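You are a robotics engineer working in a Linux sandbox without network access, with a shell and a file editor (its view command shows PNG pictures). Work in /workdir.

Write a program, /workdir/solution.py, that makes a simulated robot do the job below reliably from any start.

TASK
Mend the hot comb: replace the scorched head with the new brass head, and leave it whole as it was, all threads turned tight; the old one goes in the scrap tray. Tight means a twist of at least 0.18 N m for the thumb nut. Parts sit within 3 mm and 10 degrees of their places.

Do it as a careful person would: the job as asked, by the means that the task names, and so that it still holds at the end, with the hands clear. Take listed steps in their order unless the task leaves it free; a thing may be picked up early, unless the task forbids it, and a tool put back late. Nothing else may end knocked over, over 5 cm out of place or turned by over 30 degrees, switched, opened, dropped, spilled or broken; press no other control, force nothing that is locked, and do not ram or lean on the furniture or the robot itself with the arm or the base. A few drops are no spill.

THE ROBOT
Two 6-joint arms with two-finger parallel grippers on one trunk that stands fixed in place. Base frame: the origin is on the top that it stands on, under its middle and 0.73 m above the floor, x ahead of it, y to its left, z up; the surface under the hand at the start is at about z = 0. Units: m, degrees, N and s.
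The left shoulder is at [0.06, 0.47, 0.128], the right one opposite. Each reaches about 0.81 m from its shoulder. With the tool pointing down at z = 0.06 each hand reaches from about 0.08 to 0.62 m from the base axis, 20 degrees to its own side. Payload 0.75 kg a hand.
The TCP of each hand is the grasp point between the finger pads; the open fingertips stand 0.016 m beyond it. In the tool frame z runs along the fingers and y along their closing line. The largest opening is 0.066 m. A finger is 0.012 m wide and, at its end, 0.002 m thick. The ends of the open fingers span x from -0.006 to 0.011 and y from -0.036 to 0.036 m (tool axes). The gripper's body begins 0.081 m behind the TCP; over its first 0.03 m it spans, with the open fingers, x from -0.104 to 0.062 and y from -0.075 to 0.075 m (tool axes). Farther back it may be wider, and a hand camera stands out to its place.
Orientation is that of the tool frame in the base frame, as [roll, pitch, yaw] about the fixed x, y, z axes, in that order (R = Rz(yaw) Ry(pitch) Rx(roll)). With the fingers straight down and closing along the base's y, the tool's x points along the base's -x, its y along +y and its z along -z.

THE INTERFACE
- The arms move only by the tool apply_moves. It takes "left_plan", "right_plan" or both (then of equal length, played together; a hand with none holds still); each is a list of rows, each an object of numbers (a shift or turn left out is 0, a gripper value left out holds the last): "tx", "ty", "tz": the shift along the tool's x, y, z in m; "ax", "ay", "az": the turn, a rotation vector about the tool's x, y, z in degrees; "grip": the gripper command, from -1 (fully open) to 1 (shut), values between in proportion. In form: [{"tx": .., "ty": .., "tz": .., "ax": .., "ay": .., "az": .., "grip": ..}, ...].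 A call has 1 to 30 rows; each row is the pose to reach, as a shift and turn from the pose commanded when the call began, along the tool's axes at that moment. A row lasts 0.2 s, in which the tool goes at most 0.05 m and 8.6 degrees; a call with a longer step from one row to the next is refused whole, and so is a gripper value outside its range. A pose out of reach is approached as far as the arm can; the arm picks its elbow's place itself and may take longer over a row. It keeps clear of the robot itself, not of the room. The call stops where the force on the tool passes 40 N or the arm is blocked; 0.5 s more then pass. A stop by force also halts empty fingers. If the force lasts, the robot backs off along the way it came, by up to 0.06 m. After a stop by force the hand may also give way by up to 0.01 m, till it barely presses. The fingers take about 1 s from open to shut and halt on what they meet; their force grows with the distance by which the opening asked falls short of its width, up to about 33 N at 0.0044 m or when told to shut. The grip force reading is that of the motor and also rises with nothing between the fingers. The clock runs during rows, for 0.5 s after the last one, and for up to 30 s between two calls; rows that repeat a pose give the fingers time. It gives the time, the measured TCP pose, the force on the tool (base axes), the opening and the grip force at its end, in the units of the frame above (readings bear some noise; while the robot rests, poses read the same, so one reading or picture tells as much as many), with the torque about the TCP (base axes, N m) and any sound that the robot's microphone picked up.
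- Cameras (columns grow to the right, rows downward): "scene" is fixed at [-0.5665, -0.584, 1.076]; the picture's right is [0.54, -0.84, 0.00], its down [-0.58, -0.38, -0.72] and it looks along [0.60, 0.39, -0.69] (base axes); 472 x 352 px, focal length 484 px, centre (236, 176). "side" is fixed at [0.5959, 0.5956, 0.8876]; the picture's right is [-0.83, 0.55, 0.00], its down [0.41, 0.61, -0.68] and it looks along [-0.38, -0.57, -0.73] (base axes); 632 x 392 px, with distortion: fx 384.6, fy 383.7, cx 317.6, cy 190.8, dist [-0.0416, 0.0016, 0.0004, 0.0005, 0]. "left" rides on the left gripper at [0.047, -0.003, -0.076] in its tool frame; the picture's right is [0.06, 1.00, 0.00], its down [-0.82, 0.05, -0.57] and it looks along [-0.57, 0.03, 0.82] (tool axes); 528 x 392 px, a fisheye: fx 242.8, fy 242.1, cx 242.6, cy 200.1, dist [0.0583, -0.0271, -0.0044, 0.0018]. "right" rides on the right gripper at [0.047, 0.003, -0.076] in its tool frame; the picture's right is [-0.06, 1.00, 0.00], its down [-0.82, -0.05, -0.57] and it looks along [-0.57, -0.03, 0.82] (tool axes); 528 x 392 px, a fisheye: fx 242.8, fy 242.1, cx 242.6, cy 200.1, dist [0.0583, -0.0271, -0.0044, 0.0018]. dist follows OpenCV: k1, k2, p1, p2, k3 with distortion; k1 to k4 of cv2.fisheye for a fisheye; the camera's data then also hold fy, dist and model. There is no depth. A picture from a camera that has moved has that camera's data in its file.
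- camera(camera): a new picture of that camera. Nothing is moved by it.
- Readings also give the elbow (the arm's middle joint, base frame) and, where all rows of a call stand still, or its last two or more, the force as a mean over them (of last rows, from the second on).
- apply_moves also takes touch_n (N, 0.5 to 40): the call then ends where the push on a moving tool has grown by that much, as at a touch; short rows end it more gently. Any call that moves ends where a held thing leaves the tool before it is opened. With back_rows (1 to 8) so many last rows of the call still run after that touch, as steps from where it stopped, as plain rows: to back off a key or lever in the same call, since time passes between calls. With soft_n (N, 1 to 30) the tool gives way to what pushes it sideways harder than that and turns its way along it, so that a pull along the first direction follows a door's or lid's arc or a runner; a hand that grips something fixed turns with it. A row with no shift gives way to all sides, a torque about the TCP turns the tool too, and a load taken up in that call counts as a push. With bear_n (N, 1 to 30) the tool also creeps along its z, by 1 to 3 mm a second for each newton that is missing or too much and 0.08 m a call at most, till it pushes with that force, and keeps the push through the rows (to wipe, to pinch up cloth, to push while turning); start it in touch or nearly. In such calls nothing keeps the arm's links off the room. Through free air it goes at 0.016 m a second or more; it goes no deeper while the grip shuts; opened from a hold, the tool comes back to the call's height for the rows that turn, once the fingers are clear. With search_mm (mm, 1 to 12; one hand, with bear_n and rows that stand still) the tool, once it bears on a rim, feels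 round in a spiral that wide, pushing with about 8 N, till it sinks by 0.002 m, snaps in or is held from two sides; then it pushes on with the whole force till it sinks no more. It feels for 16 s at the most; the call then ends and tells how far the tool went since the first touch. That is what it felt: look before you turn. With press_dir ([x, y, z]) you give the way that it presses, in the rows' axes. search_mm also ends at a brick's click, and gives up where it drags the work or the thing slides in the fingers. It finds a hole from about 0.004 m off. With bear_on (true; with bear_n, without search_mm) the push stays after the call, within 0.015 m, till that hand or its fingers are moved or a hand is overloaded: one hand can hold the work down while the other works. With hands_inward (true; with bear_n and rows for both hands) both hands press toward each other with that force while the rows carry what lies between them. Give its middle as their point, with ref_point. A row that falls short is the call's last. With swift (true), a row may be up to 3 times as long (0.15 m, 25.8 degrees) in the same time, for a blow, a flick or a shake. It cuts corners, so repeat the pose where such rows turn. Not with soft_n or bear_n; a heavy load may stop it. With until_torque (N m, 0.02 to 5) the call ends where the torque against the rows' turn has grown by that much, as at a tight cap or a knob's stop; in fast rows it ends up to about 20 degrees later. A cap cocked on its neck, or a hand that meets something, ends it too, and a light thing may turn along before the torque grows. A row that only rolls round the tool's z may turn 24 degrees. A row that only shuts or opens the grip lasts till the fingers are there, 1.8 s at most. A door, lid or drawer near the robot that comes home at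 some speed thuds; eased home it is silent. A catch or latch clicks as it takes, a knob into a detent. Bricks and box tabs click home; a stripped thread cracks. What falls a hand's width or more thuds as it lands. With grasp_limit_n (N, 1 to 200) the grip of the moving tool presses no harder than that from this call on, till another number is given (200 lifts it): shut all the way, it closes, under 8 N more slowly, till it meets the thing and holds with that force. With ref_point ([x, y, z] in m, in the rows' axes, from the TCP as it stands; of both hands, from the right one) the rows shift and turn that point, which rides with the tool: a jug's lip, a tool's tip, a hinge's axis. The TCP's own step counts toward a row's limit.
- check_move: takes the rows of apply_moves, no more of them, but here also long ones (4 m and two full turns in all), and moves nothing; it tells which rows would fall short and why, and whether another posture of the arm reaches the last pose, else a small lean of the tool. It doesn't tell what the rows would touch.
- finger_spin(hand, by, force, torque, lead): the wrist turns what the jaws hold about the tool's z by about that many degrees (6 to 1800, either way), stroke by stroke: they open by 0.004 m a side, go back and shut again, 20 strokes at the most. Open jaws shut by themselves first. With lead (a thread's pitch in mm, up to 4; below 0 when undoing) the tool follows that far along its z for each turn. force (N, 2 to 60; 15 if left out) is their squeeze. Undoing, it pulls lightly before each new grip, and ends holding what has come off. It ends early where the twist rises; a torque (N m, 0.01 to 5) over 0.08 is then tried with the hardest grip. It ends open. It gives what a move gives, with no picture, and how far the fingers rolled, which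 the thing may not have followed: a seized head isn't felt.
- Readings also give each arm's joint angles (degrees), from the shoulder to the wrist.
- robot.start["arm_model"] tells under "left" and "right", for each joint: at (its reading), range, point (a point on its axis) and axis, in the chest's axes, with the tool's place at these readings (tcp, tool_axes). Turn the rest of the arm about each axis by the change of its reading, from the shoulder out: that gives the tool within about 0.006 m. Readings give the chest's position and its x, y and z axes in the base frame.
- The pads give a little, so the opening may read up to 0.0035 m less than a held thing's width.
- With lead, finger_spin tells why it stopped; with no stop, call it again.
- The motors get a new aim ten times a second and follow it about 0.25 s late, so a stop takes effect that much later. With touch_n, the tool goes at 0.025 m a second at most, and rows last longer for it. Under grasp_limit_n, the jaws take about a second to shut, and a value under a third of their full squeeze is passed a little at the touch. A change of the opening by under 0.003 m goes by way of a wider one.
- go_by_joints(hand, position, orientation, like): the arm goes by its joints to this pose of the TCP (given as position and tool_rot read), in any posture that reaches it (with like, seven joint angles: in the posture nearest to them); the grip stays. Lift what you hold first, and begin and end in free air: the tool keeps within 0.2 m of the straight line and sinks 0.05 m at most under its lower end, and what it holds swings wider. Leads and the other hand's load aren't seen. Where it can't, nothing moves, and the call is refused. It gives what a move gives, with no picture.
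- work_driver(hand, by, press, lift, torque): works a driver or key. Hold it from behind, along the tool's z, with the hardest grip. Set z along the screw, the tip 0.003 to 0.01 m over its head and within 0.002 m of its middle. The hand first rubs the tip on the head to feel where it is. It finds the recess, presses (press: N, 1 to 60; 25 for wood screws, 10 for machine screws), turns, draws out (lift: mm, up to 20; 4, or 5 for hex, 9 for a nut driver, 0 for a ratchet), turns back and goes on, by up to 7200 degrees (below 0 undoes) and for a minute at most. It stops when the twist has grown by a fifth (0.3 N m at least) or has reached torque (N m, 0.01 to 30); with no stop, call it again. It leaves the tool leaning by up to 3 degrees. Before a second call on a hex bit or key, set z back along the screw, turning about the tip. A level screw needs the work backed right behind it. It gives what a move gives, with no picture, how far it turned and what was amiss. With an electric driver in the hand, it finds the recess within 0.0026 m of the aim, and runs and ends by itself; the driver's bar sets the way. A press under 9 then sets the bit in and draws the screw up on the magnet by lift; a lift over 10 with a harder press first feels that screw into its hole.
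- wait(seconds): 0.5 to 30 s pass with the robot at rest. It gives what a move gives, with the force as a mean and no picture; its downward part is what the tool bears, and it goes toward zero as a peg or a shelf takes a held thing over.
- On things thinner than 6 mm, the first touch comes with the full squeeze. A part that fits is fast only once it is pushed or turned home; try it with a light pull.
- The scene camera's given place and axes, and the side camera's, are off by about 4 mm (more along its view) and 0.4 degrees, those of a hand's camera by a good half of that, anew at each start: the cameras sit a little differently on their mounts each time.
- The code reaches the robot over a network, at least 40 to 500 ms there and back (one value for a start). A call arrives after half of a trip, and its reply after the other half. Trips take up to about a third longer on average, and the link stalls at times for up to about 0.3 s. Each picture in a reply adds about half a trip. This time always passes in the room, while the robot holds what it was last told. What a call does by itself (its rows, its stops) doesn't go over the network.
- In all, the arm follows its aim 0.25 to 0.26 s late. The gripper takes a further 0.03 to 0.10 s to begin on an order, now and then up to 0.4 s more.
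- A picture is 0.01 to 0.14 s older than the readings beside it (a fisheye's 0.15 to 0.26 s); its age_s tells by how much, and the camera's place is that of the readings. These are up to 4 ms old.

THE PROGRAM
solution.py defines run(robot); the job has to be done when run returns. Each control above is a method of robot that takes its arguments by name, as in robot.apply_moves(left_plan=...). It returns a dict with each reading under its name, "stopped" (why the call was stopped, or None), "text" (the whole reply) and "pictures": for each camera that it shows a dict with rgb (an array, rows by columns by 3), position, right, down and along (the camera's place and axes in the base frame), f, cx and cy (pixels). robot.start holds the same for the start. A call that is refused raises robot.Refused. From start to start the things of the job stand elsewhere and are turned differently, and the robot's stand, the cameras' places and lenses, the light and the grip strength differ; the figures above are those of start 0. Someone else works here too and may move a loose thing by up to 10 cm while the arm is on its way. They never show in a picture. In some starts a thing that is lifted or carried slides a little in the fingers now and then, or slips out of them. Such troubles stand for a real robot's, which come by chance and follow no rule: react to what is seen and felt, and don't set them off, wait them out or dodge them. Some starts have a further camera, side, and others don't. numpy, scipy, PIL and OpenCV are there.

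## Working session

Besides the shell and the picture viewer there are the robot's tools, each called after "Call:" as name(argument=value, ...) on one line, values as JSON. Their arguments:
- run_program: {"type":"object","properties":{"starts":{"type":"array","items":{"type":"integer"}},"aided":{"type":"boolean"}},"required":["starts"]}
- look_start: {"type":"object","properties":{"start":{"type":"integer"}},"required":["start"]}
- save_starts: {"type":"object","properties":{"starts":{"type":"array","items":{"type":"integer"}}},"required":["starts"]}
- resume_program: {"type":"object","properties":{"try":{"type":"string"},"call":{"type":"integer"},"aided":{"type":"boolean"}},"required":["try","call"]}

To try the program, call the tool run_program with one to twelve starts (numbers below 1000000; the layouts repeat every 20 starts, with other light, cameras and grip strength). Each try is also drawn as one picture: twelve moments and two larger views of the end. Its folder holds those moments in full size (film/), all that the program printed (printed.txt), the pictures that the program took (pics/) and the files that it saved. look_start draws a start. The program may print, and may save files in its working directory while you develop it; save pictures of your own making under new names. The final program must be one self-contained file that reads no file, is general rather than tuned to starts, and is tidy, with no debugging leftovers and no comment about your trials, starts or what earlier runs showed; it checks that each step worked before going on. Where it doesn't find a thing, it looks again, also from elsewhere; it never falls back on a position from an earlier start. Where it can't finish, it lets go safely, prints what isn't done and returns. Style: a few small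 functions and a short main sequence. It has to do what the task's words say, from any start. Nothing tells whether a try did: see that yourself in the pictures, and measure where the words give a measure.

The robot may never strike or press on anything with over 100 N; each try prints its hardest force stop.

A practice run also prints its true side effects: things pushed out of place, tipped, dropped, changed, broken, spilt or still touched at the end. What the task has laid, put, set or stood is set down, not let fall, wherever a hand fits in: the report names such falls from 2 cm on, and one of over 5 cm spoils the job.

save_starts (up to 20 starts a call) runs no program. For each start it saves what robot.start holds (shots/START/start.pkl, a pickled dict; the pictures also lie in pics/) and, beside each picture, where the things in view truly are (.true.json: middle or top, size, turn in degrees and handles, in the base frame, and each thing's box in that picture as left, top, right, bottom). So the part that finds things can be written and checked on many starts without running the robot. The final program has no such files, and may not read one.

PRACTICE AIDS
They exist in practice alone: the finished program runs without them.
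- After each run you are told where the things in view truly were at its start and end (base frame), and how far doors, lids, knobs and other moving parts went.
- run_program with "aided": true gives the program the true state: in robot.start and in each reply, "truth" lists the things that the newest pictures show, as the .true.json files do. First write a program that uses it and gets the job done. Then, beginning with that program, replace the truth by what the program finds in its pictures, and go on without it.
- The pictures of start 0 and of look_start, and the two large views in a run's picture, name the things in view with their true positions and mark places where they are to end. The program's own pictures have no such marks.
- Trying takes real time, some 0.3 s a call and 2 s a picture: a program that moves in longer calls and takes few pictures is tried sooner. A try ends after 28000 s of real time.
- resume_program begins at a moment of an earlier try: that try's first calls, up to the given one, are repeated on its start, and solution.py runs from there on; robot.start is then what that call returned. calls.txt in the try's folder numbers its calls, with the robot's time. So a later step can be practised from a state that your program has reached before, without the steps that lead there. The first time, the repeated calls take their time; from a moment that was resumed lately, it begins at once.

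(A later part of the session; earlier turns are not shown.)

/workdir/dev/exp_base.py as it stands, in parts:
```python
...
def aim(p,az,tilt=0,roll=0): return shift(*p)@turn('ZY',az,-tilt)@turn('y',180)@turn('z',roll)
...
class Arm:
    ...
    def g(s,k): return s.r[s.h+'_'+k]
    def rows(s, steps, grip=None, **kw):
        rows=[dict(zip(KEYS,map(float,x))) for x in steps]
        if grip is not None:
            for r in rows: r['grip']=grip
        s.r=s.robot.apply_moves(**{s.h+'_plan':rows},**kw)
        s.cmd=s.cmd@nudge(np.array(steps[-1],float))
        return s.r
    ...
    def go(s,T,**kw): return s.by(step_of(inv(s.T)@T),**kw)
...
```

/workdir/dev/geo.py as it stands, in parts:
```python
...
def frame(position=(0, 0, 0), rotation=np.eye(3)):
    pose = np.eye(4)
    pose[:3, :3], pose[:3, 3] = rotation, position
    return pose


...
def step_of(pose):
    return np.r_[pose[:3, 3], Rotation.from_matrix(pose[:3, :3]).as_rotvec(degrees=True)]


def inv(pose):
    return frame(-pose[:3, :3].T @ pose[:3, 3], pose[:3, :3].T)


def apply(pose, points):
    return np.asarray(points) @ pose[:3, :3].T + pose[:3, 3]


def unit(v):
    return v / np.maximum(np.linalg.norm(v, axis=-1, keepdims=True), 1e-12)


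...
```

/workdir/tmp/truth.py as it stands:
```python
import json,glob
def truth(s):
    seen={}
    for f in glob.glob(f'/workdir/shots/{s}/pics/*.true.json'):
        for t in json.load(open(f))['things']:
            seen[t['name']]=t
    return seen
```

```bash
cd /workdir; cat runs/010_start7/printed.txt | cut -c1-330
```

```text
   0 inhand [0.19 0.26 1.33 0.4  0.38 0.12] 0.61 0.87 head in comb [ -1.06   1.65 247.94   1.31  -1.11   2.4 ]
OFF (1.5, 0, 0, 0, 0, 0)
   start inhand [-0.08  0.43  1.47  0.51  0.68  0.09] 0.64 0.87 head in comb [  1.26   0.7  237.17  -0.1    0.34  -0.05]
   down t 639.9 p [245.8 -86.6 295.7] F [-2.8, -5.7, -5.5] M [0.22, -0.03, 0.03] w 0.0176 30.8 stop: stopped in row 3 (right hand): the force on the tool changed by as much as was asked; the commanded pose now lies on the row's line, as far along as the tool got ["stopped in row 3 (right hand): the force on the tool changed by a
   after inhand [-0.04  0.45  1.35  0.49  0.56  0.07] 0.63 0.89 head in comb [  2.47   0.66 235.24  -0.11   0.05  -0.01]
   bear t 643.6 p [245.9 -83.  262.8] F [6.1, 11.2, 4.3] M [-0.15, 0.11, 0.0] w 0.0176 31.3 stop: None []
   bear inhand [0.44 0.23 1.37 0.31 0.18 0.12] 0.62 0.89 head in comb [  0.52  -0.03 201.96  -0.55  -1.19   0.04]
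   up t 647.1 p [243.7 -88.9 313.7] F [-5.0, -8.5, -7.5] M [0.18, -0.07, 0.01] w 0.0176 30.7 stop: None []
   up inhand [-0.1   0.06  1.23  0.16  0.64  0.05] 0.62 0.91 head in comb [  3.87  -1.12 253.1   -0.36   0.33   0.09]
OFF (-1.5, 0, 0, 0, 0, 0)
   start inhand [-0.96  0.22  1.32  0.25  1.43  0.01] 0.63 0.85 head in comb [ -2.37   0.15 236.55   0.33   0.63  -0.07]
   down t 653.7 p [245.7 -82.7 293.1] F [-2.8, -7.4, -7.7] M [0.17, -0.15, -0.06] w 0.0176 30.3 stop: stopped in row 3 (right hand): the force on the tool changed by as much as was asked; the commanded pose now lies on the row's line, as far along as the tool got ["stopped in row 3 (right hand): the force on the tool changed by 
   after inhand [-0.25  0.25  1.26  0.23  0.71 -0.02] 0.66 0.86 head in comb [ -0.97   0.13 232.35   0.15  -0.52  -0.01]
   bear t 657.4 p [246.  -81.3 268.5] F [3.7, 7.8, 6.4] M [-0.3, 0.15, -0.01] w 0.0176 31.1 stop: None []
   bear inhand [-0.36 -0.    0.78 -0.05  0.17  0.25] 0.64 0.9 head in comb [ -1.48   0.2  206.67  -0.39  -1.93   0.31]
   up t 660.8 p [245.3 -83.7 311.3] F [-4.7, -8.9, -7.9] M [0.16, -0.16, 0.0] w 0.0176 31.2 stop: None []
   up inhand [ 0.47  0.08  0.94  0.04 -0.41  0.22] 0.65 0.86 head in comb [  0.21  -0.36 249.97   0.01  -1.52   0.13]
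OFF (0, -1.5, 0, 0, 0, 0)
   start inhand [ 1.28  0.2   1.15  0.09 -1.04  0.07] 0.65 0.91 head in comb [  0.95  -1.41 237.86  -0.09  -0.61  -0.12]
   down t 671.2 p [241.6 -86.9 283. ] F [-2.9, -5.2, -6.9] M [0.32, -0.18, -0.02] w 0.0176 31.3 stop: stopped in row 16 (right hand): the force on the tool changed by as much as was asked; the commanded pose now lies on the row's line, as far along as the tool got ["stopped in row 16 (right hand): the force on the tool changed b
   after inhand [ 0.76  0.32  1.04  0.23 -0.47  0.08] 0.63 0.88 head in comb [  1.49  -2.   221.67   0.87   1.63   0.07]
   bear t 675.0 p [240.9 -88.  282.8] F [2.0, 5.5, 14.9] M [-0.24, 0.1, 0.04] w 0.0176 31.3 stop: None []
   bear inhand [-0.23  0.22  1.    0.19  0.51  0.14] 0.62 0.89 head in comb [  1.03  -1.78 221.56   1.2    3.26   0.29]
   search t 693.0 p [241.6 -85.4 279.6] F [5.3, 8.6, 11.9] M [0.23, -0.3, -0.04] w 0.0176 31.1 stop: None ['the right tool went since the first touch: [0.0008, 0.0028, -0.0031]']
   search inhand [-0.32  0.1  -1.45 -0.16 -0.7   0.41] 0.55 0.88 head in comb [ -1.97  -1.58 216.05   1.15   2.21   0.24]
   up t 696.0 p [240.3 -88.6 300.8] F [-4.8, -8.2, -7.0] M [0.1, -0.14, 0.0] w 0.0176 31.1 stop: None []
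   up inhand [-1.39  0.34  0.73  0.3   1.55 -0.06] 0.52 0.89 head in comb [  1.62  -3.06 239.52   0.96   2.88  -0.23]
OFF (0, 3, 0, 0, 0, 0)
   start inhand [0.03 0.24 3.04 0.31 0.51 0.02] 0.51 0.84 head in comb [  1.27   3.85 236.58  -0.26  -1.22   0.28]
   down t 706.8 p [248.8 -86.2 292.8] F [-3.5, -5.6, -4.0] M [0.08, -0.04, 0.0] w 0.0176 31.0 stop: stopped in row 7 (right hand): the force on the tool changed by as much as was asked; the commanded pose now lies on the row's line, as far along as the tool got ["stopped in row 7 (right hand): the force on the tool changed by as
   after inhand [-0.53  0.23  0.35  0.22  0.91  0.07] 0.48 0.85 head in comb [  1.43   3.49 231.44  -0.13  -0.19   0.23]
   bear t 710.5 p [248.6 -86.6 291.6] F [-0.6, -1.8, 7.0] M [0.11, 0.01, 0.0] w 0.0176 30.7 stop: None []
   bear inhand [-1.49 -0.07  4.58 -0.09  1.98 -0.11] 0.63 0.86 head in comb [ -0.22   3.31 234.05  -0.05   1.81   0.17]
   search t 725.6 p [246.7 -81.8 265.6] F [-0.1, 0.2, 0.2] M [0.25, -0.03, -0.04] w 0.0174 30.6 stop: stopped in row 10 (right hand): it sank and bears again, or is held from two sides; the commanded pose is now the measured one ['the right tool went since the first touch: [-0.0018, 0.0048, -0.0261]', 'stopped in row 10 (right h
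   search inhand [ 1.36 -0.63  0.36 -1.17 -2.16  1.29] 0.52 0.89 head in comb [ -0.25   0.13 203.47  -1.53  -3.34   1.14]
   up t 729.1 p [246.5 -83.1 307.6] F [-4.3, -9.3, -8.2] M [0.15, -0.07, -0.01] w 0.0176 31.3 stop: None []
   up inhand [ 0.28 -0.95 -0.05 -1.48 -1.4   1.07] 0.56 0.88 head in comb [ -0.96  -0.64 245.67  -1.72  -2.47   0.97]
OFF (3, 0, 0, 0, 0, 0)
   start inhand [ 1.33 -0.89  0.26 -1.43 -2.09  0.93] 0.51 0.89 head in comb [  4.57  -0.11 238.19   0.45  -0.55  -0.08]
   down t 740.0 p [242.4 -90.5 289.7] F [-2.7, -4.1, -4.0] M [0.2, -0.14, 0.01] w 0.0176 31.0 stop: stopped in row 13 (right hand): the force on the tool changed by as much as was asked; the commanded pose now lies on the row's line, as far along as the tool got ["stopped in row 13 (right hand): the force on the tool changed by 
   after inhand [ 0.35 -0.95  0.06 -1.47 -1.42  0.93] 0.51 0.87 head in comb [  3.7   -0.3  227.44   0.8    1.48   0.14]
   bear t 743.8 p [241.9 -91.4 289.4] F [-0.3, -2.9, 3.9] M [0.19, -0.13, -0.01] w 0.0176 31.6 stop: None []
   bear inhand [ 0.41 -0.66  0.26 -1.18 -1.47  1.07] 0.49 0.88 head in comb [  3.71  -0.24 227.42   1.34   2.14   0.23]
   search t 762.3 p [240.8 -86.8 275.4] F [3.1, 7.1, 9.2] M [-0.29, 0.13, 0.02] w 0.0176 31.4 stop: stopped in row 10 (right hand): it sank and bears again, or is held from two sides; the commanded pose is now the measured one ['the right tool went since the first touch: [-0.0008, 0.0045, -0.0143]', 'stopped in row 10 (right han
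   search inhand [-1.43  0.34  2.3  -0.13  1.79  0.31] 0.5 0.85 head in comb [ -0.25  -1.28 215.76   1.95   4.18  -0.56]
   up t 765.2 p [239.6 -90.6 304.8] F [-4.0, -8.2, -6.9] M [0.17, -0.04, -0.03] w 0.0176 31.2 stop: None []
   up inhand [-1.06  0.2   2.65 -0.22  1.55  0.32] 0.5 0.89 head in comb [  3.24  -2.07 245.24   1.79   4.05  -0.73]
OFF (-3, 0, 0, 0, 0, 0)
   start inhand [-1.25  0.21  3.3  -0.22  1.85  0.25] 0.48 0.86 head in comb [ -4.37  -0.1  239.4   -0.08   0.52   0.01]
   down t 770.3 p [247.2 -77.9 287.6] F [-0.5, -0.3, -0.5] M [0.07, -0.1, -0.01] w 0.0176 31.5 stop: stopped in row 7 (right hand): the force on the tool changed by as much as was asked; the commanded pose now lies on the row's line, as far along as the tool got ["stopped in row 7 (right hand): the force on the tool changed by a
   after inhand [-1.13  0.53  3.14  0.02  1.76  0.24] 0.47 0.86 head in comb [ -6.55   1.01 228.25   0.08   0.34   0.05]
   bear t 774.0 p [246.5 -78.8 287.6] F [-2.2, -5.8, -1.1] M [0.18, -0.15, -0.03] w 0.0176 30.9 stop: None []
   bear inhand [-0.28  0.45  3.68 -0.04  0.89  0.1 ] 0.45 0.86 head in comb [ -5.39   0.94 228.91   0.24   0.37   0.06]
   search t 791.0 p [245.1 -83.6 208.5] F [0.7, 3.7, 4.1] M [-0.09, -0.01, -0.03] w 0.0176 31.6 stop: None ['the right tool went since the first touch: [-0.001, -0.0055, -0.0786]']
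   search inhand [0.64 0.73 5.75 0.61 1.6  0.2 ] 0.44 0.89 head in comb [  5.55  -0.19 151.46  -0.8   -3.63   0.52]
   up t 796.5 p [246.6 -88.5 297.3] F [-5.0, -10.0, -8.0] M [0.19, -0.11, 0.02] w 0.0176 30.7 stop: None []
   up inhand [0.5  0.83 3.95 0.73 2.59 0.38] 0.41 0.9 head in comb [  9.96   0.81 239.74  -0.95  -3.56   0.28]
OFF (0, 0, 0, 0, 0, 4)
   start inhand [0.93 0.8  4.08 0.69 2.53 0.28] 0.39 0.88 head in comb [  0.46   1.12 236.89   0.31  -0.14   4.11]
   down t 805.0 p [243.3 -83.9 287.6] F [-5.3, -9.8, -8.6] M [0.15, -0.14, 0.0] w 0.0176 31.2 stop: stopped in row 13 (right hand): the force on the tool changed by as much as was asked; the commanded pose now lies on the row's line, as far along as the tool got ["stopped in row 13 (right hand): the force on the tool changed by 
   after inhand [1.35 0.67 3.15 0.65 1.45 0.76] 0.37 0.89 head in comb [  2.4   -1.33 228.37   0.31  -0.1    4.61]
   bear t 808.7 p [243.2 -83.3 285.6] F [2.9, 5.1, 16.3] M [-0.29, 0.08, -0.01] w 0.0176 31.0 stop: None []
   bear inhand [1.26 0.19 4.4  0.03 1.51 0.31] 0.42 0.9 head in comb [  0.83  -1.88 228.12   0.06   1.01   4.32]
   search t 818.8 p [247.2 -89.  271.6] F [1.2, 2.8, 3.5] M [0.0, 0.15, 0.05] w 0.0176 30.3 stop: stopped in row 10 (right hand): it sank and bears again, or is held from two sides; the commanded pose is now the measured one ['the right tool went since the first touch: [0.0041, -0.0058, -0.014]', 'stopped in row 10 (right hand):
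   search inhand [ 0.71 -0.13  5.19 -0.5   1.29  0.88] 0.36 0.87 head in comb [  5.75   2.63 214.5   -0.79   0.65   5.11]
   up t 821.9 p [246.1 -90.6 302.9] F [-4.2, -9.3, -7.8] M [0.18, -0.07, 0.04] w 0.0176 30.7 stop: None []
   up inhand [ 1.05  0.24  5.2  -0.19  0.95  0.97] 0.33 0.9 head in comb [  7.49   2.17 246.31  -0.42   0.32   5.64]
OFF (0, 0, 0, 0, 0, -8)
   start inhand [ 0.31  0.12  5.78 -0.58  2.09 -0.21] 0.44 0.88 head in comb [ -0.66  -0.22 235.32  -0.41   0.59  -9.04]
   down t 832.0 p [246.2 -81.2 286.8] F [4.3, 9.2, 4.2] M [-0.13, 0.13, 0.03] w 0.0176 31.1 stop: stopped in row 3 (right hand): the force on the tool changed by as much as was asked; the commanded pose now lies on the row's line, as far along as the tool got ["stopped in row 3 (right hand): the force on the tool changed by as m
   after inhand [-0.44  0.05  5.71 -0.57  2.75  0.04] 0.45 0.88 head in comb [ -2.57   0.39 229.71  -0.36   1.11  -8.59]
   bear t 835.7 p [244.8 -82.9 284.2] F [3.7, 8.8, 8.0] M [-0.16, 0.06, 0.01] w 0.0176 30.9 stop: None []
   bear inhand [-0.05  0.31  5.8  -0.4   2.48 -0.08] 0.43 0.88 head in comb [ -1.2    0.11 227.94   0.1    2.09  -8.86]
   search t 849.5 p [245.8 -90.  269.6] F [-1.2, -1.6, -0.2] M [0.0, 0.09, 0.01] w 0.0176 31.1 stop: stopped in row 10 (right hand): it sank and bears again, or is held from two sides; the commanded pose is now the measured one ['the right tool went since the first touch: [0.001, -0.0069, -0.0148]', 'stopped in row 10 (right han
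   search inhand [ 0.47 -0.22 -0.3  -0.31 -0.11  1.22] 0.28 0.83 head in comb [  4.92   1.6  206.85  -0.19   0.25  -6.91]
   up t 852.9 p [245.5 -91.9 308.4] F [-4.5, -8.9, -7.5] M [0.19, -0.05, 0.0] w 0.0176 31.0 stop: None []
   up inhand [-0.06 -0.13  0.83 -0.26 -0.07  0.75] 0.27 0.86 head in comb [  6.12   1.38 247.42  -0.     0.38  -7.63]
OFF (0, 0, 0, 3, 0, 0)
   start inhand [-0.97  0.17  0.87 -1.03  0.86  0.1 ] 0.3 0.88 head in comb [ -0.65  -0.92 236.85   1.7    0.79  -0.31]
   down t 863.0 p [241.7 -83.2 296.2] F [0.0, 1.4, 0.0] M [-0.1, 0.1, 0.01] w 0.0176 30.9 stop: stopped in row 3 (right hand): the force on the tool changed by as much as was asked; the commanded pose now lies on the row's line, as far along as the tool got ["stopped in row 3 (right hand): the force on the tool changed by as muc
   after inhand [-1.52  0.02 -0.6  -0.97  1.03  0.65] 0.32 0.84 head in comb [ -3.52  -0.28 233.67   1.95   1.18   0.15]
   bear t 866.8 p [242.1 -82.2 282.2] F [4.8, 9.6, 7.9] M [-0.13, 0.1, 0.05] w 0.0176 30.8 stop: None []
   bear inhand [-0.3   0.01 -0.52 -0.97  0.17  0.64] 0.3 0.86 head in comb [ -2.77   0.04 219.33   2.15   0.91  -0.18]
   search t 874.7 p [243.7 -87.4 269.1] F [-0.4, -1.3, 0.1] M [-0.02, 0.11, 0.01] w 0.0176 30.9 stop: stopped in row 10 (right hand): it sank and bears again, or is held from two sides; the commanded pose is now the measured one ['the right tool went since the first touch: [0.0019, -0.0051, -0.0129]', 'stopped in row 10 (right h
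   search inhand [-2.09 -0.16 -0.38 -1.18  0.83  0.49] 0.45 0.85 head in comb [ -0.59   2.77 206.65   2.02   2.71   0.12]
   up t 878.1 p [242.6 -90.2 308.3] F [-3.4, -9.1, -6.8] M [0.2, -0.06, 0.03] w 0.0176 31.2 stop: None []
   up inhand [-2.   -0.34  0.88 -1.1   1.92  0.44] 0.34 0.85 head in comb [  1.58   1.5  247.19   2.12   3.69  -0.26]
OFF (0, 0, 0, 0, 4, 0)
   start inhand [-2.04 -0.3  -0.32 -1.09  0.45  0.89] 0.43 0.88 head in comb [  0.77   0.02 236.43  -0.11   2.41   0.66]
   down t 885.9 p [243.6 -88.  297.7] F [2.4, 4.9, 4.2] M [-0.17, 0.03, -0.03] w 0.0176 30.9 stop: stopped in row 3 (right hand): the force on the tool changed by as much as was asked; the commanded pose now lies on the row's line, as far along as the tool got ["stopped in row 3 (right hand): the force on the tool changed by as 
   after inhand [-0.56 -0.24 -0.6  -1.05 -0.64  0.82] 0.43 0.89 head in comb [  0.35  -0.06 235.02  -0.13   1.39   0.57]
   bear t 889.6 p [244.1 -86.3 266. ] F [3.7, 7.9, 3.6] M [-0.15, 0.13, -0.02] w 0.0176 30.8 stop: None []
   bear inhand [-1.07 -0.14 -0.34 -1.09  0.12  0.59] 0.46 0.86 head in comb [ -0.89   0.38 203.18  -0.14   2.19   0.38]
   up t 893.1 p [242.5 -90.5 313. ] F [-3.6, -8.0, -6.6] M [0.18, -0.09, -0.01] w 0.0176 31.2 stop: None []
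   up inhand [ 0.01 -0.18 -0.43 -1.04 -1.04  0.68] 0.41 0.89 head in comb [  3.22  -0.55 251.05   0.16   1.86   0.29]
```

```bash
cd /workdir
cat > solution.py <<'EOF'
import sys; sys.path.insert(0,'/workdir/dev')
from exp_base import *
Z6=np.zeros(6)
J6=[0,1,3,4,5,6]
class Kin:
    def __init__(s,m):
        s.q0=np.array(m['at'])[J6]; s.p=np.array(m['point'])[J6]+[0,0,.128]; s.a=unit(np.array(m['axis'])[J6])
        s.T0=frame(np.array(m['tcp'])+[0,0,.128],Rotation.from_matrix(np.array(m['tool_axes']).T).as_matrix())
    def fk(s,q):
        T=np.eye(4);P=[];A=[]
        for p,a,d in zip(s.p,s.a,q-s.q0):
            P.append(apply(T,p));A.append(T[:3,:3]@a)
            R=Rotation.from_rotvec(a*d,degrees=True).as_matrix(); T=T@frame(p-R@p,R)
        return T@s.T0,np.array(P),np.array(A)
def run(robot):
    A=Arm(robot,'right'); K=Kin(robot.start['arm_model']['right']); out=[]
    print(robot.start['arm_model']['right'])
    for G in (aim([.28,-.05,.33],80,30),aim([.25,-.25,.3],60,0)):
        A.go(G); A.go(G)
        q0=np.array(A.g('joint angles'))[J6]; prev=0; print(q0)
        for d in list(np.arange(.25,1.6,.25))+list(np.arange(1.25,-1.6,-.25))+list(np.arange(-1.25,.1,.25))+[3,3.1,3.2,0,-.1,-.2]:
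            amp=np.array([1,1,1,2,2,2])
            A.rows([step_of(inv(K.fk(q0+prev*amp)[0])@K.fk(q0+d*amp)[0])]); prev=d
            q=np.array(A.g('joint angles'))[J6]; T,P,Ax=K.fk(q)
            tau=np.cross(Ax,T[:3,3]-P)@A.g('force')+Ax@A.g('moment')
            print('%5.2f'%d,q-q0,tau); out.append((d,q0,q,tau,A.T))
    pickle.dump(out,open('log.pkl','wb'))
EOF
```

```text
(no output)
```

Call:
run_program(starts=[7,6,9], aided=true)

```text
start 7: the program crashed; ended at 32 s after 27 calls; force stops 0; side effects: none; picture: runs/011_start7/film.png
truly, at the start (base frame, m): brass head middle [0.132, -0.204, 0.036], turned -149.0 degrees; heat guard middle [0.244, -0.098, 0.213], turned -100.0 degrees; thumb nut middle [0.246, -0.085, 0.229], turned -100.0 degrees; scorched head middle [0.244, -0.098, 0.171], turned -100.0 degrees; scrap top [0.301, 0.159, 0.004], turned -100.0 degrees; black hair swatch middle [0.262, 0.339, 0.009], turned 176.0 degrees; peg block middle [0.212, -0.272, 0.017], turned -100.0 degrees; scrap tray middle [0.301, 0.159, 0.013], turned -100.0 degrees
truly, at the end (base frame, m): brass head middle [0.132, -0.204, 0.036], turned -149.0 degrees; heat guard middle [0.244, -0.098, 0.213], turned -100.0 degrees; thumb nut middle [0.246, -0.085, 0.229], turned -100.0 degrees; scorched head middle [0.244, -0.098, 0.171], turned -100.0 degrees; scrap top [0.301, 0.159, 0.004], turned -100.0 degrees; black hair swatch middle [0.262, 0.339, 0.009], turned 176.0 degrees; leaflet middle [0.514, 0.115, 0.133], turned -112.0 degrees; scrap tray middle [0.301, 0.159, 0.013], turned -100.0 degrees; peg block middle [0.212, -0.272, 0.017], turned -100.0 degrees
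0.36  0.24  2.1  -0.13  1.56 -0.05]
 0.75 [ 0.2  0.9 -0.2  1.7  1.7  1.1] [ 0.37 -1.14 -0.66  0.16 -0.05 -0.02]
 1.00 [0.3 1.1 0.  2.4 2.2 1.2] [-0.39 -1.3  -1.07 -0.12 -0.4  -0.04]
 1.25 [0.6 1.3 0.3 2.8 2.6 1.7] [-0.36 -1.35 -1.07 -0.12 -0.36 -0.04]
 1.50 [1.  1.8 0.3 3.1 3.5 2.5] [ 0.43 -0.4   0.11  0.13  0.19  0.01]
 1.25 [1.  1.8 0.3 3.  3.1 2.3] [ 0.04 -0.83 -0.89  0.21 -0.22  0.03]
 1.00 [0.8 1.8 0.4 2.4 2.5 1.7] [-0.1   0.07  0.17  0.03  0.21  0.05]
 0.75 [0.5 1.8 0.1 1.9 2.4 1.2] [0.38 0.94 1.69 0.04 1.03 0.01]
 0.50 [0.2 1.8 0.  1.6 1.8 0.4] [-0.09  1.66  1.29 -0.13  0.39  0.04]
 0.25 [0.1 1.8 0.  0.8 1.  0.4] [-0.03  1.71  0.21 -0.01 -0.55  0.  ]
 0.00 [-0.3  1.7 -0.6  0.3  0.8 -0.3] [ 0.08  1.1  -0.2   0.06 -0.58  0.01]
-0.25 [-0.4  1.5 -0.8  0.1  0.3 -0.7] [-0.49  1.56  0.68 -0.17 -0.13  0.05]
-0.50 [-0.7  0.9 -1.  -0.4 -0.7 -1.4] [-0.32  0.26 -2.28  0.1  -1.99  0.02]
-0.75 [-0.8  0.7 -1.  -1.1 -1.1 -1.9] [ 0.21  0.83 -0.79  0.22 -0.95  0.02]
-1.00 [-1.2  0.5 -1.4 -1.6 -1.6 -2.4] [ 0.11  1.09 -0.49  0.03 -0.84 -0.02]
-1.25 [-1.7  0.2 -1.4 -1.7 -2.1 -3.2] [ 0.26  1.81  0.59  0.15 -0.25  0.05]
-1.50 [-1.7  0.2 -2.  -2.4 -2.3 -3.2] [ 0.35  2.    0.91  0.12 -0.04  0.  ]
-1.25 [-1.7  0.1 -2.  -2.4 -2.3 -3.2] [-0.53  0.36 -1.71 -0.12 -1.73 -0.03]
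-1.00 [-1.6  0.1 -2.  -1.7 -2.  -2.5] [-0.76 -0.72 -2.35 -0.18 -1.82 -0.01]
-0.75 [-1.1  0.1 -1.9 -1.4 -1.3 -2.1] [ 0.03 -0.3  -0.89 -0.03 -0.74 -0.07]
-0.50 [-0.9  0.1 -1.6 -1.1 -0.6 -1.4] [ 0.14 -0.45 -0.13 -0.02 -0.02 -0.07]
-0.25 [-0.6  0.1 -0.9 -0.4 -0.5 -0.8] [-0.23 -0.6  -0.55 -0.15 -0.17 -0.04]
 0.00 [-0.4  0.2 -0.9  0.1  0.  -0.4] [-0.11 -0.74 -0.16 -0.13  0.1  -0.08]
Traceback (most recent call last):
  File "solution.py", line 23, in run
    A.rows([step_of(inv(K.fk(q0+prev*amp)[0])@K.fk(q0+d*amp)[0])]); prev=d
    ~~~~~~^^^^^^^^^^^^^^^^^^^^^^^^^^^^^^^^^^^^^^^^^^^^^^^^^^^^^^^^
  File "/workdir/dev/exp_base.py", line 21, in rows
    s.r=s.robot.apply_moves(**{s.h+'_plan':rows},**kw)
        ~~~~~~~~~~~~~~~~~~~^^^^^^^^^^^^^^^^^^^^^^^^^^^
Refused: row 1 steps farther than a row can; nothing moved

start 6: the program crashed; ended at 26 s after 27 calls; force stops 0; side effects: none; picture: runs/011_start6/film.png
truly, at the start (base frame, m): brass head middle [0.362, -0.064, 0.036], turned 76.0 degrees; heat guard middle [0.314, -0.027, 0.213], turned -100.0 degrees; thumb nut middle [0.317, -0.015, 0.229], turned -100.0 degrees; scorched head middle [0.314, -0.028, 0.171], turned -100.0 degrees; scrap top [0.372, 0.23, 0.004], turned -100.0 degrees; black hair swatch middle [0.333, 0.41, 0.009], turned 176.0 degrees; scrap tray middle [0.372, 0.23, 0.013], turned -100.0 degrees; peg block middle [0.283, -0.201, 0.017], turned -100.0 degrees
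truly, at the end (base frame, m): brass head middle [0.362, -0.064, 0.036], turned 76.0 degrees; heat guard middle [0.314, -0.027, 0.213], turned -100.0 degrees; thumb nut middle [0.317, -0.015, 0.229], turned -100.0 degrees; scorched head middle [0.314, -0.028, 0.171], turned -100.0 degrees; scrap top [0.372, 0.23, 0.004], turned -100.0 degrees; black hair swatch middle [0.333, 0.41, 0.009], turned 176.0 degrees; peg block middle [0.283, -0.201, 0.017], turned -100.0 degrees; scrap tray middle [0.372, 0.23, 0.013], turned -100.0 degrees
 0.3 1. ] [-0.15 -1.67 -1.44 -0.05 -0.49 -0.03]
 0.75 [0.8 0.6 0.1 1.2 1.2 1.4] [-0.08  0.11  0.7  -0.16  0.43 -0.02]
 1.00 [1.  0.7 0.3 1.7 1.4 2.2] [-0.3  -0.89 -0.82 -0.11 -0.42 -0.  ]
 1.25 [1.2 0.9 0.5 2.5 1.9 2.3] [ 0.07 -1.15 -0.93  0.02 -0.39 -0.05]
 1.50 [1.5 1.1 0.8 2.6 2.5 3. ] [ 0.17 -1.56 -1.02  0.13 -0.24 -0.01]
 1.25 [1.6 1.1 0.9 2.5 2.3 3. ] [-0.36 -1.06 -0.92  0.01 -0.12 -0.  ]
 1.00 [1.3 1.1 0.8 2.  2.  2.4] [-0.04  0.61  0.94 -0.09  0.61  0.02]
 0.75 [1.  1.1 0.8 2.  1.2 1.7] [-0.04  0.61  0.18  0.03 -0.03 -0.  ]
 0.50 [1.  1.1 0.7 1.  0.8 1.7] [0.19 1.59 1.3  0.05 0.41 0.04]
 0.25 [0.6 1.1 0.6 0.8 0.2 0.8] [0.36 1.23 0.59 0.19 0.05 0.06]
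 0.00 [ 0.3  0.9  0.2  0.2 -0.2  0.2] [-0.32  1.54  0.08 -0.11 -0.53 -0.  ]
-0.25 [-0.1  0.7 -0.1 -0.2 -0.7 -0.4] [ 0.01  1.77  1.01 -0.    0.07 -0.  ]
-0.50 [-0.2  0.5 -0.5 -0.7 -1.  -0.7] [ 0.06  1.15 -0.07  0.1  -0.48  0.05]
-0.75 [-0.4  0.1 -0.6 -1.5 -1.6 -1.1] [-0.08  0.67 -0.64 -0.03 -0.73  0.  ]
-1.00 [-0.8 -0.2 -0.8 -1.8 -2.2 -2. ] [ 0.29  1.45  0.06  0.18 -0.49  0.04]
-1.25 [-1.1 -0.4 -0.9 -2.2 -2.7 -2.3] [-0.07  1.33  0.67 -0.03  0.08  0.01]
-1.50 [-1.4 -0.7 -1.3 -2.6 -3.2 -3. ] [-0.04  1.13 -0.16  0.06 -0.54  0.04]
-1.25 [-1.2 -0.7 -1.3 -2.6 -3.1 -2.6] [-0.54  0.24 -1.9  -0.08 -1.83 -0.03]
-1.00 [-1.  -0.7 -1.3 -2.2 -2.5 -1.9] [ 0.1  -0.16 -1.48  0.04 -1.34 -0.04]
-0.75 [-0.9 -0.7 -1.2 -1.5 -2.1 -1.6] [-0.08 -0.85 -1.51 -0.02 -1.01 -0.05]
-0.50 [-0.5 -0.7 -1.1 -1.1 -1.5 -0.8] [-0.22 -0.63 -1.03 -0.07 -0.73 -0.02]
-0.25 [ 0.  -0.7 -0.7 -0.9 -1.  -0.2] [-0.14 -0.37  0.01 -0.1   0.03 -0.03]
 0.00 [ 0.  -0.5 -0.4  0.  -0.7 -0.1] [-0.3  -1.15 -0.85 -0.13 -0.33 -0.04]
Traceback (most recent call last):
  File "solution.py", line 23, in run
    A.rows([step_of(inv(K.fk(q0+prev*amp)[0])@K.fk(q0+d*amp)[0])]); prev=d
    ~~~~~~^^^^^^^^^^^^^^^^^^^^^^^^^^^^^^^^^^^^^^^^^^^^^^^^^^^^^^^^
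  File "/workdir/dev/exp_base.py", line 21, in rows
    s.r=s.robot.apply_moves(**{s.h+'_plan':rows},**kw)
        ~~~~~~~~~~~~~~~~~~~^^^^^^^^^^^^^^^^^^^^^^^^^^^
Refused: row 1 steps farther than a row can; nothing moved

start 9: the program crashed; ended at 29 s after 27 calls; force stops 0; side effects: none; picture: runs/011_start9/film.png
truly, at the start (base frame, m): brass head middle [0.482, -0.144, 0.007], turned -129.0 degrees; heat guard middle [0.314, 0.043, 0.213], turned -100.0 degrees; thumb nut middle [0.317, 0.056, 0.229], turned -100.0 degrees; scorched head middle [0.314, 0.043, 0.171], turned -100.0 degrees; scrap top [0.372, 0.3, 0.004], turned -100.0 degrees; scrap tray middle [0.372, 0.3, 0.013], turned -100.0 degrees; leaflet middle [0.574, 0.263, 0.133], turned -93.0 degrees
truly, at the end (base frame, m): brass head middle [0.482, -0.144, 0.007], turned -129.0 degrees; heat guard middle [0.314, 0.043, 0.213], turned -100.0 degrees; thumb nut middle [0.317, 0.056, 0.229], turned -100.0 degrees; scorched head middle [0.314, 0.043, 0.171], turned -100.0 degrees; scrap top [0.372, 0.3, 0.004], turned -100.0 degrees; peg block middle [0.397, -0.078, 0.017], turned -126.0 degrees; scrap tray middle [0.372, 0.3, 0.013], turned -100.0 degrees; leaflet middle [0.574, 0.263, 0.133], turned -93.0 degrees
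0.33 -1.31 -1.51  0.2  -0.78 -0.04]
 0.75 [0.5 0.  1.6 1.5 0.3 1.2] [-0.32 -1.18 -1.54 -0.06 -0.86 -0.04]
 1.00 [0.7 0.  2.  1.9 0.7 1.8] [ 0.03 -1.15 -1.24  0.07 -0.6  -0.04]
 1.25 [0.9 0.3 2.2 2.5 1.7 1.9] [-0.2  -0.02  0.59 -0.25  0.34 -0.02]
 1.50 [1.3 0.7 2.2 2.7 2.  2.5] [ 0.22 -0.05  0.91 -0.12  0.65 -0.04]
 1.25 [1.2 0.8 2.2 2.7 1.9 2.3] [-0.22  0.19  0.81 -0.18  0.72  0.02]
 1.00 [0.9 0.8 2.1 2.3 1.6 1.9] [-0.01  1.11  2.11 -0.16  1.33  0.03]
 0.75 [0.5 0.8 2.  2.2 1.1 1.1] [ 0.07  1.3   1.44 -0.05  0.66  0.01]
 0.50 [0.5 0.8 1.8 1.1 0.4 1.1] [ 0.07  1.35  0.33  0.08 -0.25  0.02]
 0.25 [0.1 0.6 1.8 0.9 0.  0.6] [-0.21  1.75  0.71 -0.09 -0.15  0.06]
 0.00 [-0.2  0.3  1.4  0.4 -0.6 -0.2] [-0.04  1.07 -0.24  0.07 -0.59  0.01]
-0.25 [-0.6  0.2  0.8  0.2 -0.9 -0.8] [-0.02  1.4   0.97 -0.04  0.22 -0.02]
-0.50 [-0.8  0.1  0.6 -0.3 -1.6 -1.3] [ 0.13  2.2   1.16  0.01 -0.03  0.02]
-0.75 [-1.   0.  -0.4 -0.9 -1.7 -1.7] [ 0.38  1.78  0.71  0.14 -0.22  0.  ]
-1.00 [-1.1 -0.4 -0.4 -1.8 -2.5 -2. ] [ 0.26 -0.26 -2.48  0.2  -1.85 -0.02]
-1.25 [-1.5 -0.8 -0.4 -1.8 -3.  -2.7] [ 0.23  0.12 -2.01  0.26 -1.64 -0.01]
-1.50 [-1.5 -1.  -0.4 -2.7 -3.7 -2.7] [-0.04  1.08 -0.11  0.06 -0.54  0.05]
-1.25 [-1.5 -1.  -0.3 -2.5 -3.7 -2.7] [-0.02  0.78 -0.61  0.05 -1.    0.02]
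-1.00 [-1.3 -1.1 -0.2 -2.2 -3.3 -2.3] [-0.62 -0.38 -2.   -0.2  -1.53 -0.04]
-0.75 [-0.9 -1.1  0.1 -1.6 -2.8 -1.6] [-0.12  0.2  -0.09 -0.11 -0.31 -0.05]
-0.50 [-0.8 -1.   0.6 -0.9 -2.4 -1.3] [-0.39 -0.92 -1.62 -0.12 -0.97 -0.01]
-0.25 [-0.5 -1.   0.6 -0.9 -1.1 -0.5] [ 0.07  0.7   2.19 -0.22  1.43 -0.02]
 0.00 [-0.4 -0.8  0.6 -0.1 -0.7 -0.3] [ 0.07  0.13  0.95 -0.06  0.63 -0.02]
Traceback (most recent call last):
  File "solution.py", line 23, in run
    A.rows([step_of(inv(K.fk(q0+prev*amp)[0])@K.fk(q0+d*amp)[0])]); prev=d
    ~~~~~~^^^^^^^^^^^^^^^^^^^^^^^^^^^^^^^^^^^^^^^^^^^^^^^^^^^^^^^^
  File "/workdir/dev/exp_base.py", line 21, in rows
    s.r=s.robot.apply_moves(**{s.h+'_plan':rows},**kw)
        ~~~~~~~~~~~~~~~~~~~^^^^^^^^^^^^^^^^^^^^^^^^^^^
Refused: row 1 steps farther than a row can; nothing moved
```

```bash
cd /workdir; cat runs/011_start7/printed.txt | cut -c1-1200; cd tmp; python -c "
from truth import truth
for s in range(20):
    t=truth(s); print(s,*[(k[:5],t[k]['centre'][:2]+([t[k]['centre'][2]] if k=='brass head' else []),t[k].get('yaw')) for k in ('thumb nut','brass head','scrap tray','leaflet','peg block') if k in t])
"
```

```text
{'at': [49.0, -1.17, 0.0, 58.78, -0.04, 123.05, 48.72], 'range': [[-175.0, 175.0], [-104.0, 70.0], [0.0, 0.0], [2.0, 178.0], [-175.0, 175.0], [-105.0, 126.0], [-175.0, 175.0]], 'point': [[0.06, -0.47, -0.048], [0.06, -0.47, 0.0], [0.06, -0.47, 0.0], [0.095, -0.4297, 0.3012], [0.2058, -0.3022, 0.4083], [0.2612, -0.2385, 0.4619], [0.2605, -0.2394, 0.3572]], 'axis': [[0.0, 0.0, 1.0], [-0.7548, 0.656, 0.0], [0.0, 0.0, 0.0], [-0.7548, 0.656, 0.0], [0.5539, 0.6373, 0.5358], [-0.7545, 0.6563, -0.0005], [-0.007, -0.0089, -0.9999]], 'slides': [False, False, False, False, False, False, False], 'tcp': [0.2599, -0.2403, 0.2622], 'tool_axes':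 [[-1.0, -0.0038, 0.0063], [-0.0039, 1.0, -0.0089], [-0.0062, -0.0089, -0.9999]]}
[ 58.    6.2  68.   11.3  78.  -21.9]
 0.25 [ 0.   0.5 -0.2  0.5  0.7  0.2] [ 0.54  0.7   2.31 -0.08  1.53 -0.04]
 0.50 [ 0.   0.8 -0.2  1.   1.5  0.5] [ 0.36  0.24  2.1  -0.13  1.56 -0.05]
 0.75 [ 0.2  0.9 -0.2  1.7  1.7  1.1] [ 0.37 -1.14 -0.66  0.16 -0.05 -0.02]
 1.00 [0.3 1.1 0.  2.4 2.2 1.2] [-0.39 -1.3  -1.07 -0.12 -0.4  -0.04]
 1.25 [0.6 1.3 0.3 2.8 2.6 1.7] [-0.36 -1.35 -1.07 -0.12 -0.36 -0.04]
 1.50 [1.  1.8 0.3 3.1 3.5 2.5] [ 0.43 -0.4   0.11  0.13  0.19  0.01]
 1.25 [1.  1.8 0.3 3.  3.1 2.3] [ 0.04 -0.83 -0.89  0.21 -0.22  0.03]
 1.00 [0.8 1.8 0.4 2.4 2.5 1.7] [-0.1   0.07  0.17  0.03  0.21  0.05]
 0.75 [0.5 1.8 0.1 1.9 2.4 1.2] [0.38 0.94 1.69 0.04 1.03 0.01]
 0.50 [0.2 1.8 0.  1.6 1.8 0.4] [-0.09  1.66  1.29 -0.13  0.39  0.04]
 0.25 [0.1 1.8 0.  0.8 1.  0.4] [-0.03  1.71  0.21 -0.01 -0.55  0.  ]
 0.00 [-0.3  1.7 -0.6  0.3  0.8 -0.3] [ 0.08  1.1  -0.2   0.06 -0.58  0.01]
-0.25 [-0.4  1.5 -0.8  0.1  0.3 -0.7] [-0.49  1.56  0.68 -0.17 -0.13  0.05]
-0.50 [-0.7  0.9 -1.  -0.4 -0.7 -1.4] [-0.32  0.26 -2.28  0.1  -1.99  0.02]
-0.75 [-0.8  0.7 -1.  -1.1 -1.1 -1.9] [ 0.21  0.83 -0.79  0.22 -0.95  0.02]
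-1.00 [-1.2  0.5 -1.4 -1.6 -1.6 -2.4] [ 0.11  1.09 -0.49  0.03 -0.84 -0.02]
-1.25 [-1.7  0.2 -1.4 -1.7 -2.1 -3.2] [ 0.26  1.81  0.59  0.15 -0.25  0.05]
-1.50 [-1.7  0.2 -2.  -2.4 -2.3 -3.2] [ 0.35  2.    0.91  0.12 -0.04  0.  ]
-1.25 [-1.7  0.1 -2.  -2.4 -2.3 -3.2] [-0.53  0.36 -1.71 -0.12 -1.73 -0.03]
-1.00 [-1.6  0.1 -2.  -1.7 -2.  -2.5] [-0.76 -0.72 -2.35 -0.18 -1.82 -0.01]
-0.75 [-1.1  0.1 -1.9 -1.4 -1.3 -2.1] [ 0.03 -0.3  -0.89 -0.03 -0.74 -0.07]
-0.50 [-0.9  0.1 -1.6 -1.1 -0.6 -1.4] [ 0.14 -0.45 -0.13 -0.02 -0.02 -0.07]
-0.25 [-0.6  0.1 -0.9 -0.4 -0.5 -0.8] [-0.23 -0.6  -0.55 -0.15 -0.17 -0.04]
 0.00 [-0.4  0.2 -0.9  0.1  0.  -0.4] [-0.11 -0.74 -0.16 -0.13  0.1  -0.08]
Traceback (most recent call last):
  File "solution.py", line 23, in run
    A.rows([step_of(inv(K.fk(q0+prev*amp)[0])@K.fk(q0+d*amp)[0])]); prev=d
    ~~~~~~^^^^^^^^^^^^^^^^^^^^^^^^^^^^^^^^^^^^^^^^^^^^^^^^^^^^^^^^
  File "/workdir/dev/exp_base.py", line 21, in rows
    s.r=s.robot.apply_moves(**{s.h+'_plan':rows},**kw)
        ~~~~~~~~~~~~~~~~~~~^^^^^^^^^^^^^^^^^^^^^^^^^^^
Refused: row 1 steps farther than a row can; nothing moved
0 ('thumb', [0.175, -0.015], -100.0) ('brass', [0.076, -0.257, 0.007], -7.0) ('scrap', [0.23, 0.23], -100.0) ('leafl', [0.422, 0.185], -105.0)
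1 ('thumb', [0.14, -0.05], -100.0) ('brass', [0.174, 0.033, 0.036], 121.0) ('scrap', [0.195, 0.194], -100.0) ('leafl', [0.429, 0.19], -82.0) ('peg b', [0.106, -0.237], -100.0)
2 ('thumb', [0.14, -0.121], -100.0) ('brass', [0.082, -0.077, 0.036], -106.0) ('leafl', [0.443, 0.12], -112.0) ('peg b', [0.106, -0.307], -100.0)
3 ('thumb', [0.14, 0.091], -100.0) ('brass', [0.212, 0.109, 0.036], 168.0) ('scrap', [0.194, 0.336], -100.0) ('leafl', [0.363, 0.337], -90.0)
4 ('thumb', [0.246, -0.015], -100.0) ('brass', [0.294, -0.08, 0.036], 100.0) ('scrap', [0.301, 0.23], -100.0) ('leafl', [0.529, 0.211], -89.0) ('peg b', [0.212, -0.201], -100.0)
5 ('thumb', [0.246, -0.085], -100.0) ('brass', [0.3, -0.158, 0.007], 165.0) ('scrap', [0.301, 0.159], -100.0) ('leafl', [0.499, 0.143], -104.0) ('peg b', [0.212, -0.272], -100.0)
6 ('thumb', [0.317, -0.015], -100.0) ('brass', [0.362, -0.064, 0.036], 76.0) ('scrap', [0.372, 0.23], -100.0) ('peg b', [0.283, -0.201], -100.0)
7 ('thumb', [0.246, -0.085], -100.0) ('brass', [0.132, -0.204, 0.036], -149.0) ('scrap', [0.301, 0.159], -100.0) ('peg b', [0.212, -0.272], -100.0)
8 ('thumb', [0.14, -0.121], -100.0) ('brass', [0.197, -0.087, 0.036], -121.0) ('peg b', [0.106, -0.308], -100.0)
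9 ('thumb', [0.317, 0.056], -100.0) ('brass', [0.482, -0.144, 0.007], -129.0) ('scrap', [0.372, 0.3], -100.0) ('leafl', [0.574, 0.263], -93.0)
10 ('thumb', [0.14, -0.05], -100.0) ('brass', [0.186, -0.182, 0.036], -125.0) ('scrap', [0.195, 0.194], -100.0) ('leafl', [0.436, 0.2], -93.0) ('peg b', [0.243, -0.183], -83.0)
11 ('thumb', [0.211, 0.021], -100.0) ('brass', [0.142, -0.183, 0.036], -136.0) ('scrap', [0.265, 0.265], -100.0) ('leafl', [0.467, 0.177], -110.0)
12 ('thumb', [0.175, -0.085], -100.0) ('brass', [0.05, -0.312, 0.036], 168.0) ('leafl', [0.457, 0.168], -101.0) ('peg b', [0.141, -0.272], -100.0)
13 ('thumb', [0.175, -0.156], -100.0) ('brass', [0.189, -0.231, 0.036], 80.0) ('peg b', [0.141, -0.343], -100.0)
14 ('thumb', [0.175, 0.056], -100.0) ('brass', [0.257, -0.179, 0.036], -146.0) ('scrap', [0.23, 0.3], -100.0) ('leafl', [0.454, 0.269], -105.0)
15 ('thumb', [0.175, -0.085], -100.0) ('brass', [0.099, -0.092, 0.036], -27.0) ('scrap', [0.23, 0.159], -100.0) ('leafl', [0.451, 0.136], -89.0) ('peg b', [0.141, -0.272], -100.0)
16 ('thumb', [0.211, 0.021], -100.0) ('brass', [0.126, -0.01, 0.023], -119.0) ('scrap', [0.265, 0.265], -100.0) ('leafl', [0.487, 0.251], -107.0)
17 ('thumb', [0.211, -0.121], -100.0) ('brass', [0.137, -0.082, 0.036], 26.0) ('peg b', [0.177, -0.307], -100.0)
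18 ('thumb', [0.211, -0.05], -100.0) ('brass', [0.184, 0.012, 0.036], 169.0) ('scrap', [0.265, 0.194], -100.0) ('peg b', [0.177, -0.237], -100.0)
19 ('thumb', [0.317, -0.085], -100.0) ('brass', [0.138, -0.131, 0.007], 40.0) ('scrap', [0.372, 0.159], -100.0) ('peg b', [0.211, -0.236], -72.0)
```

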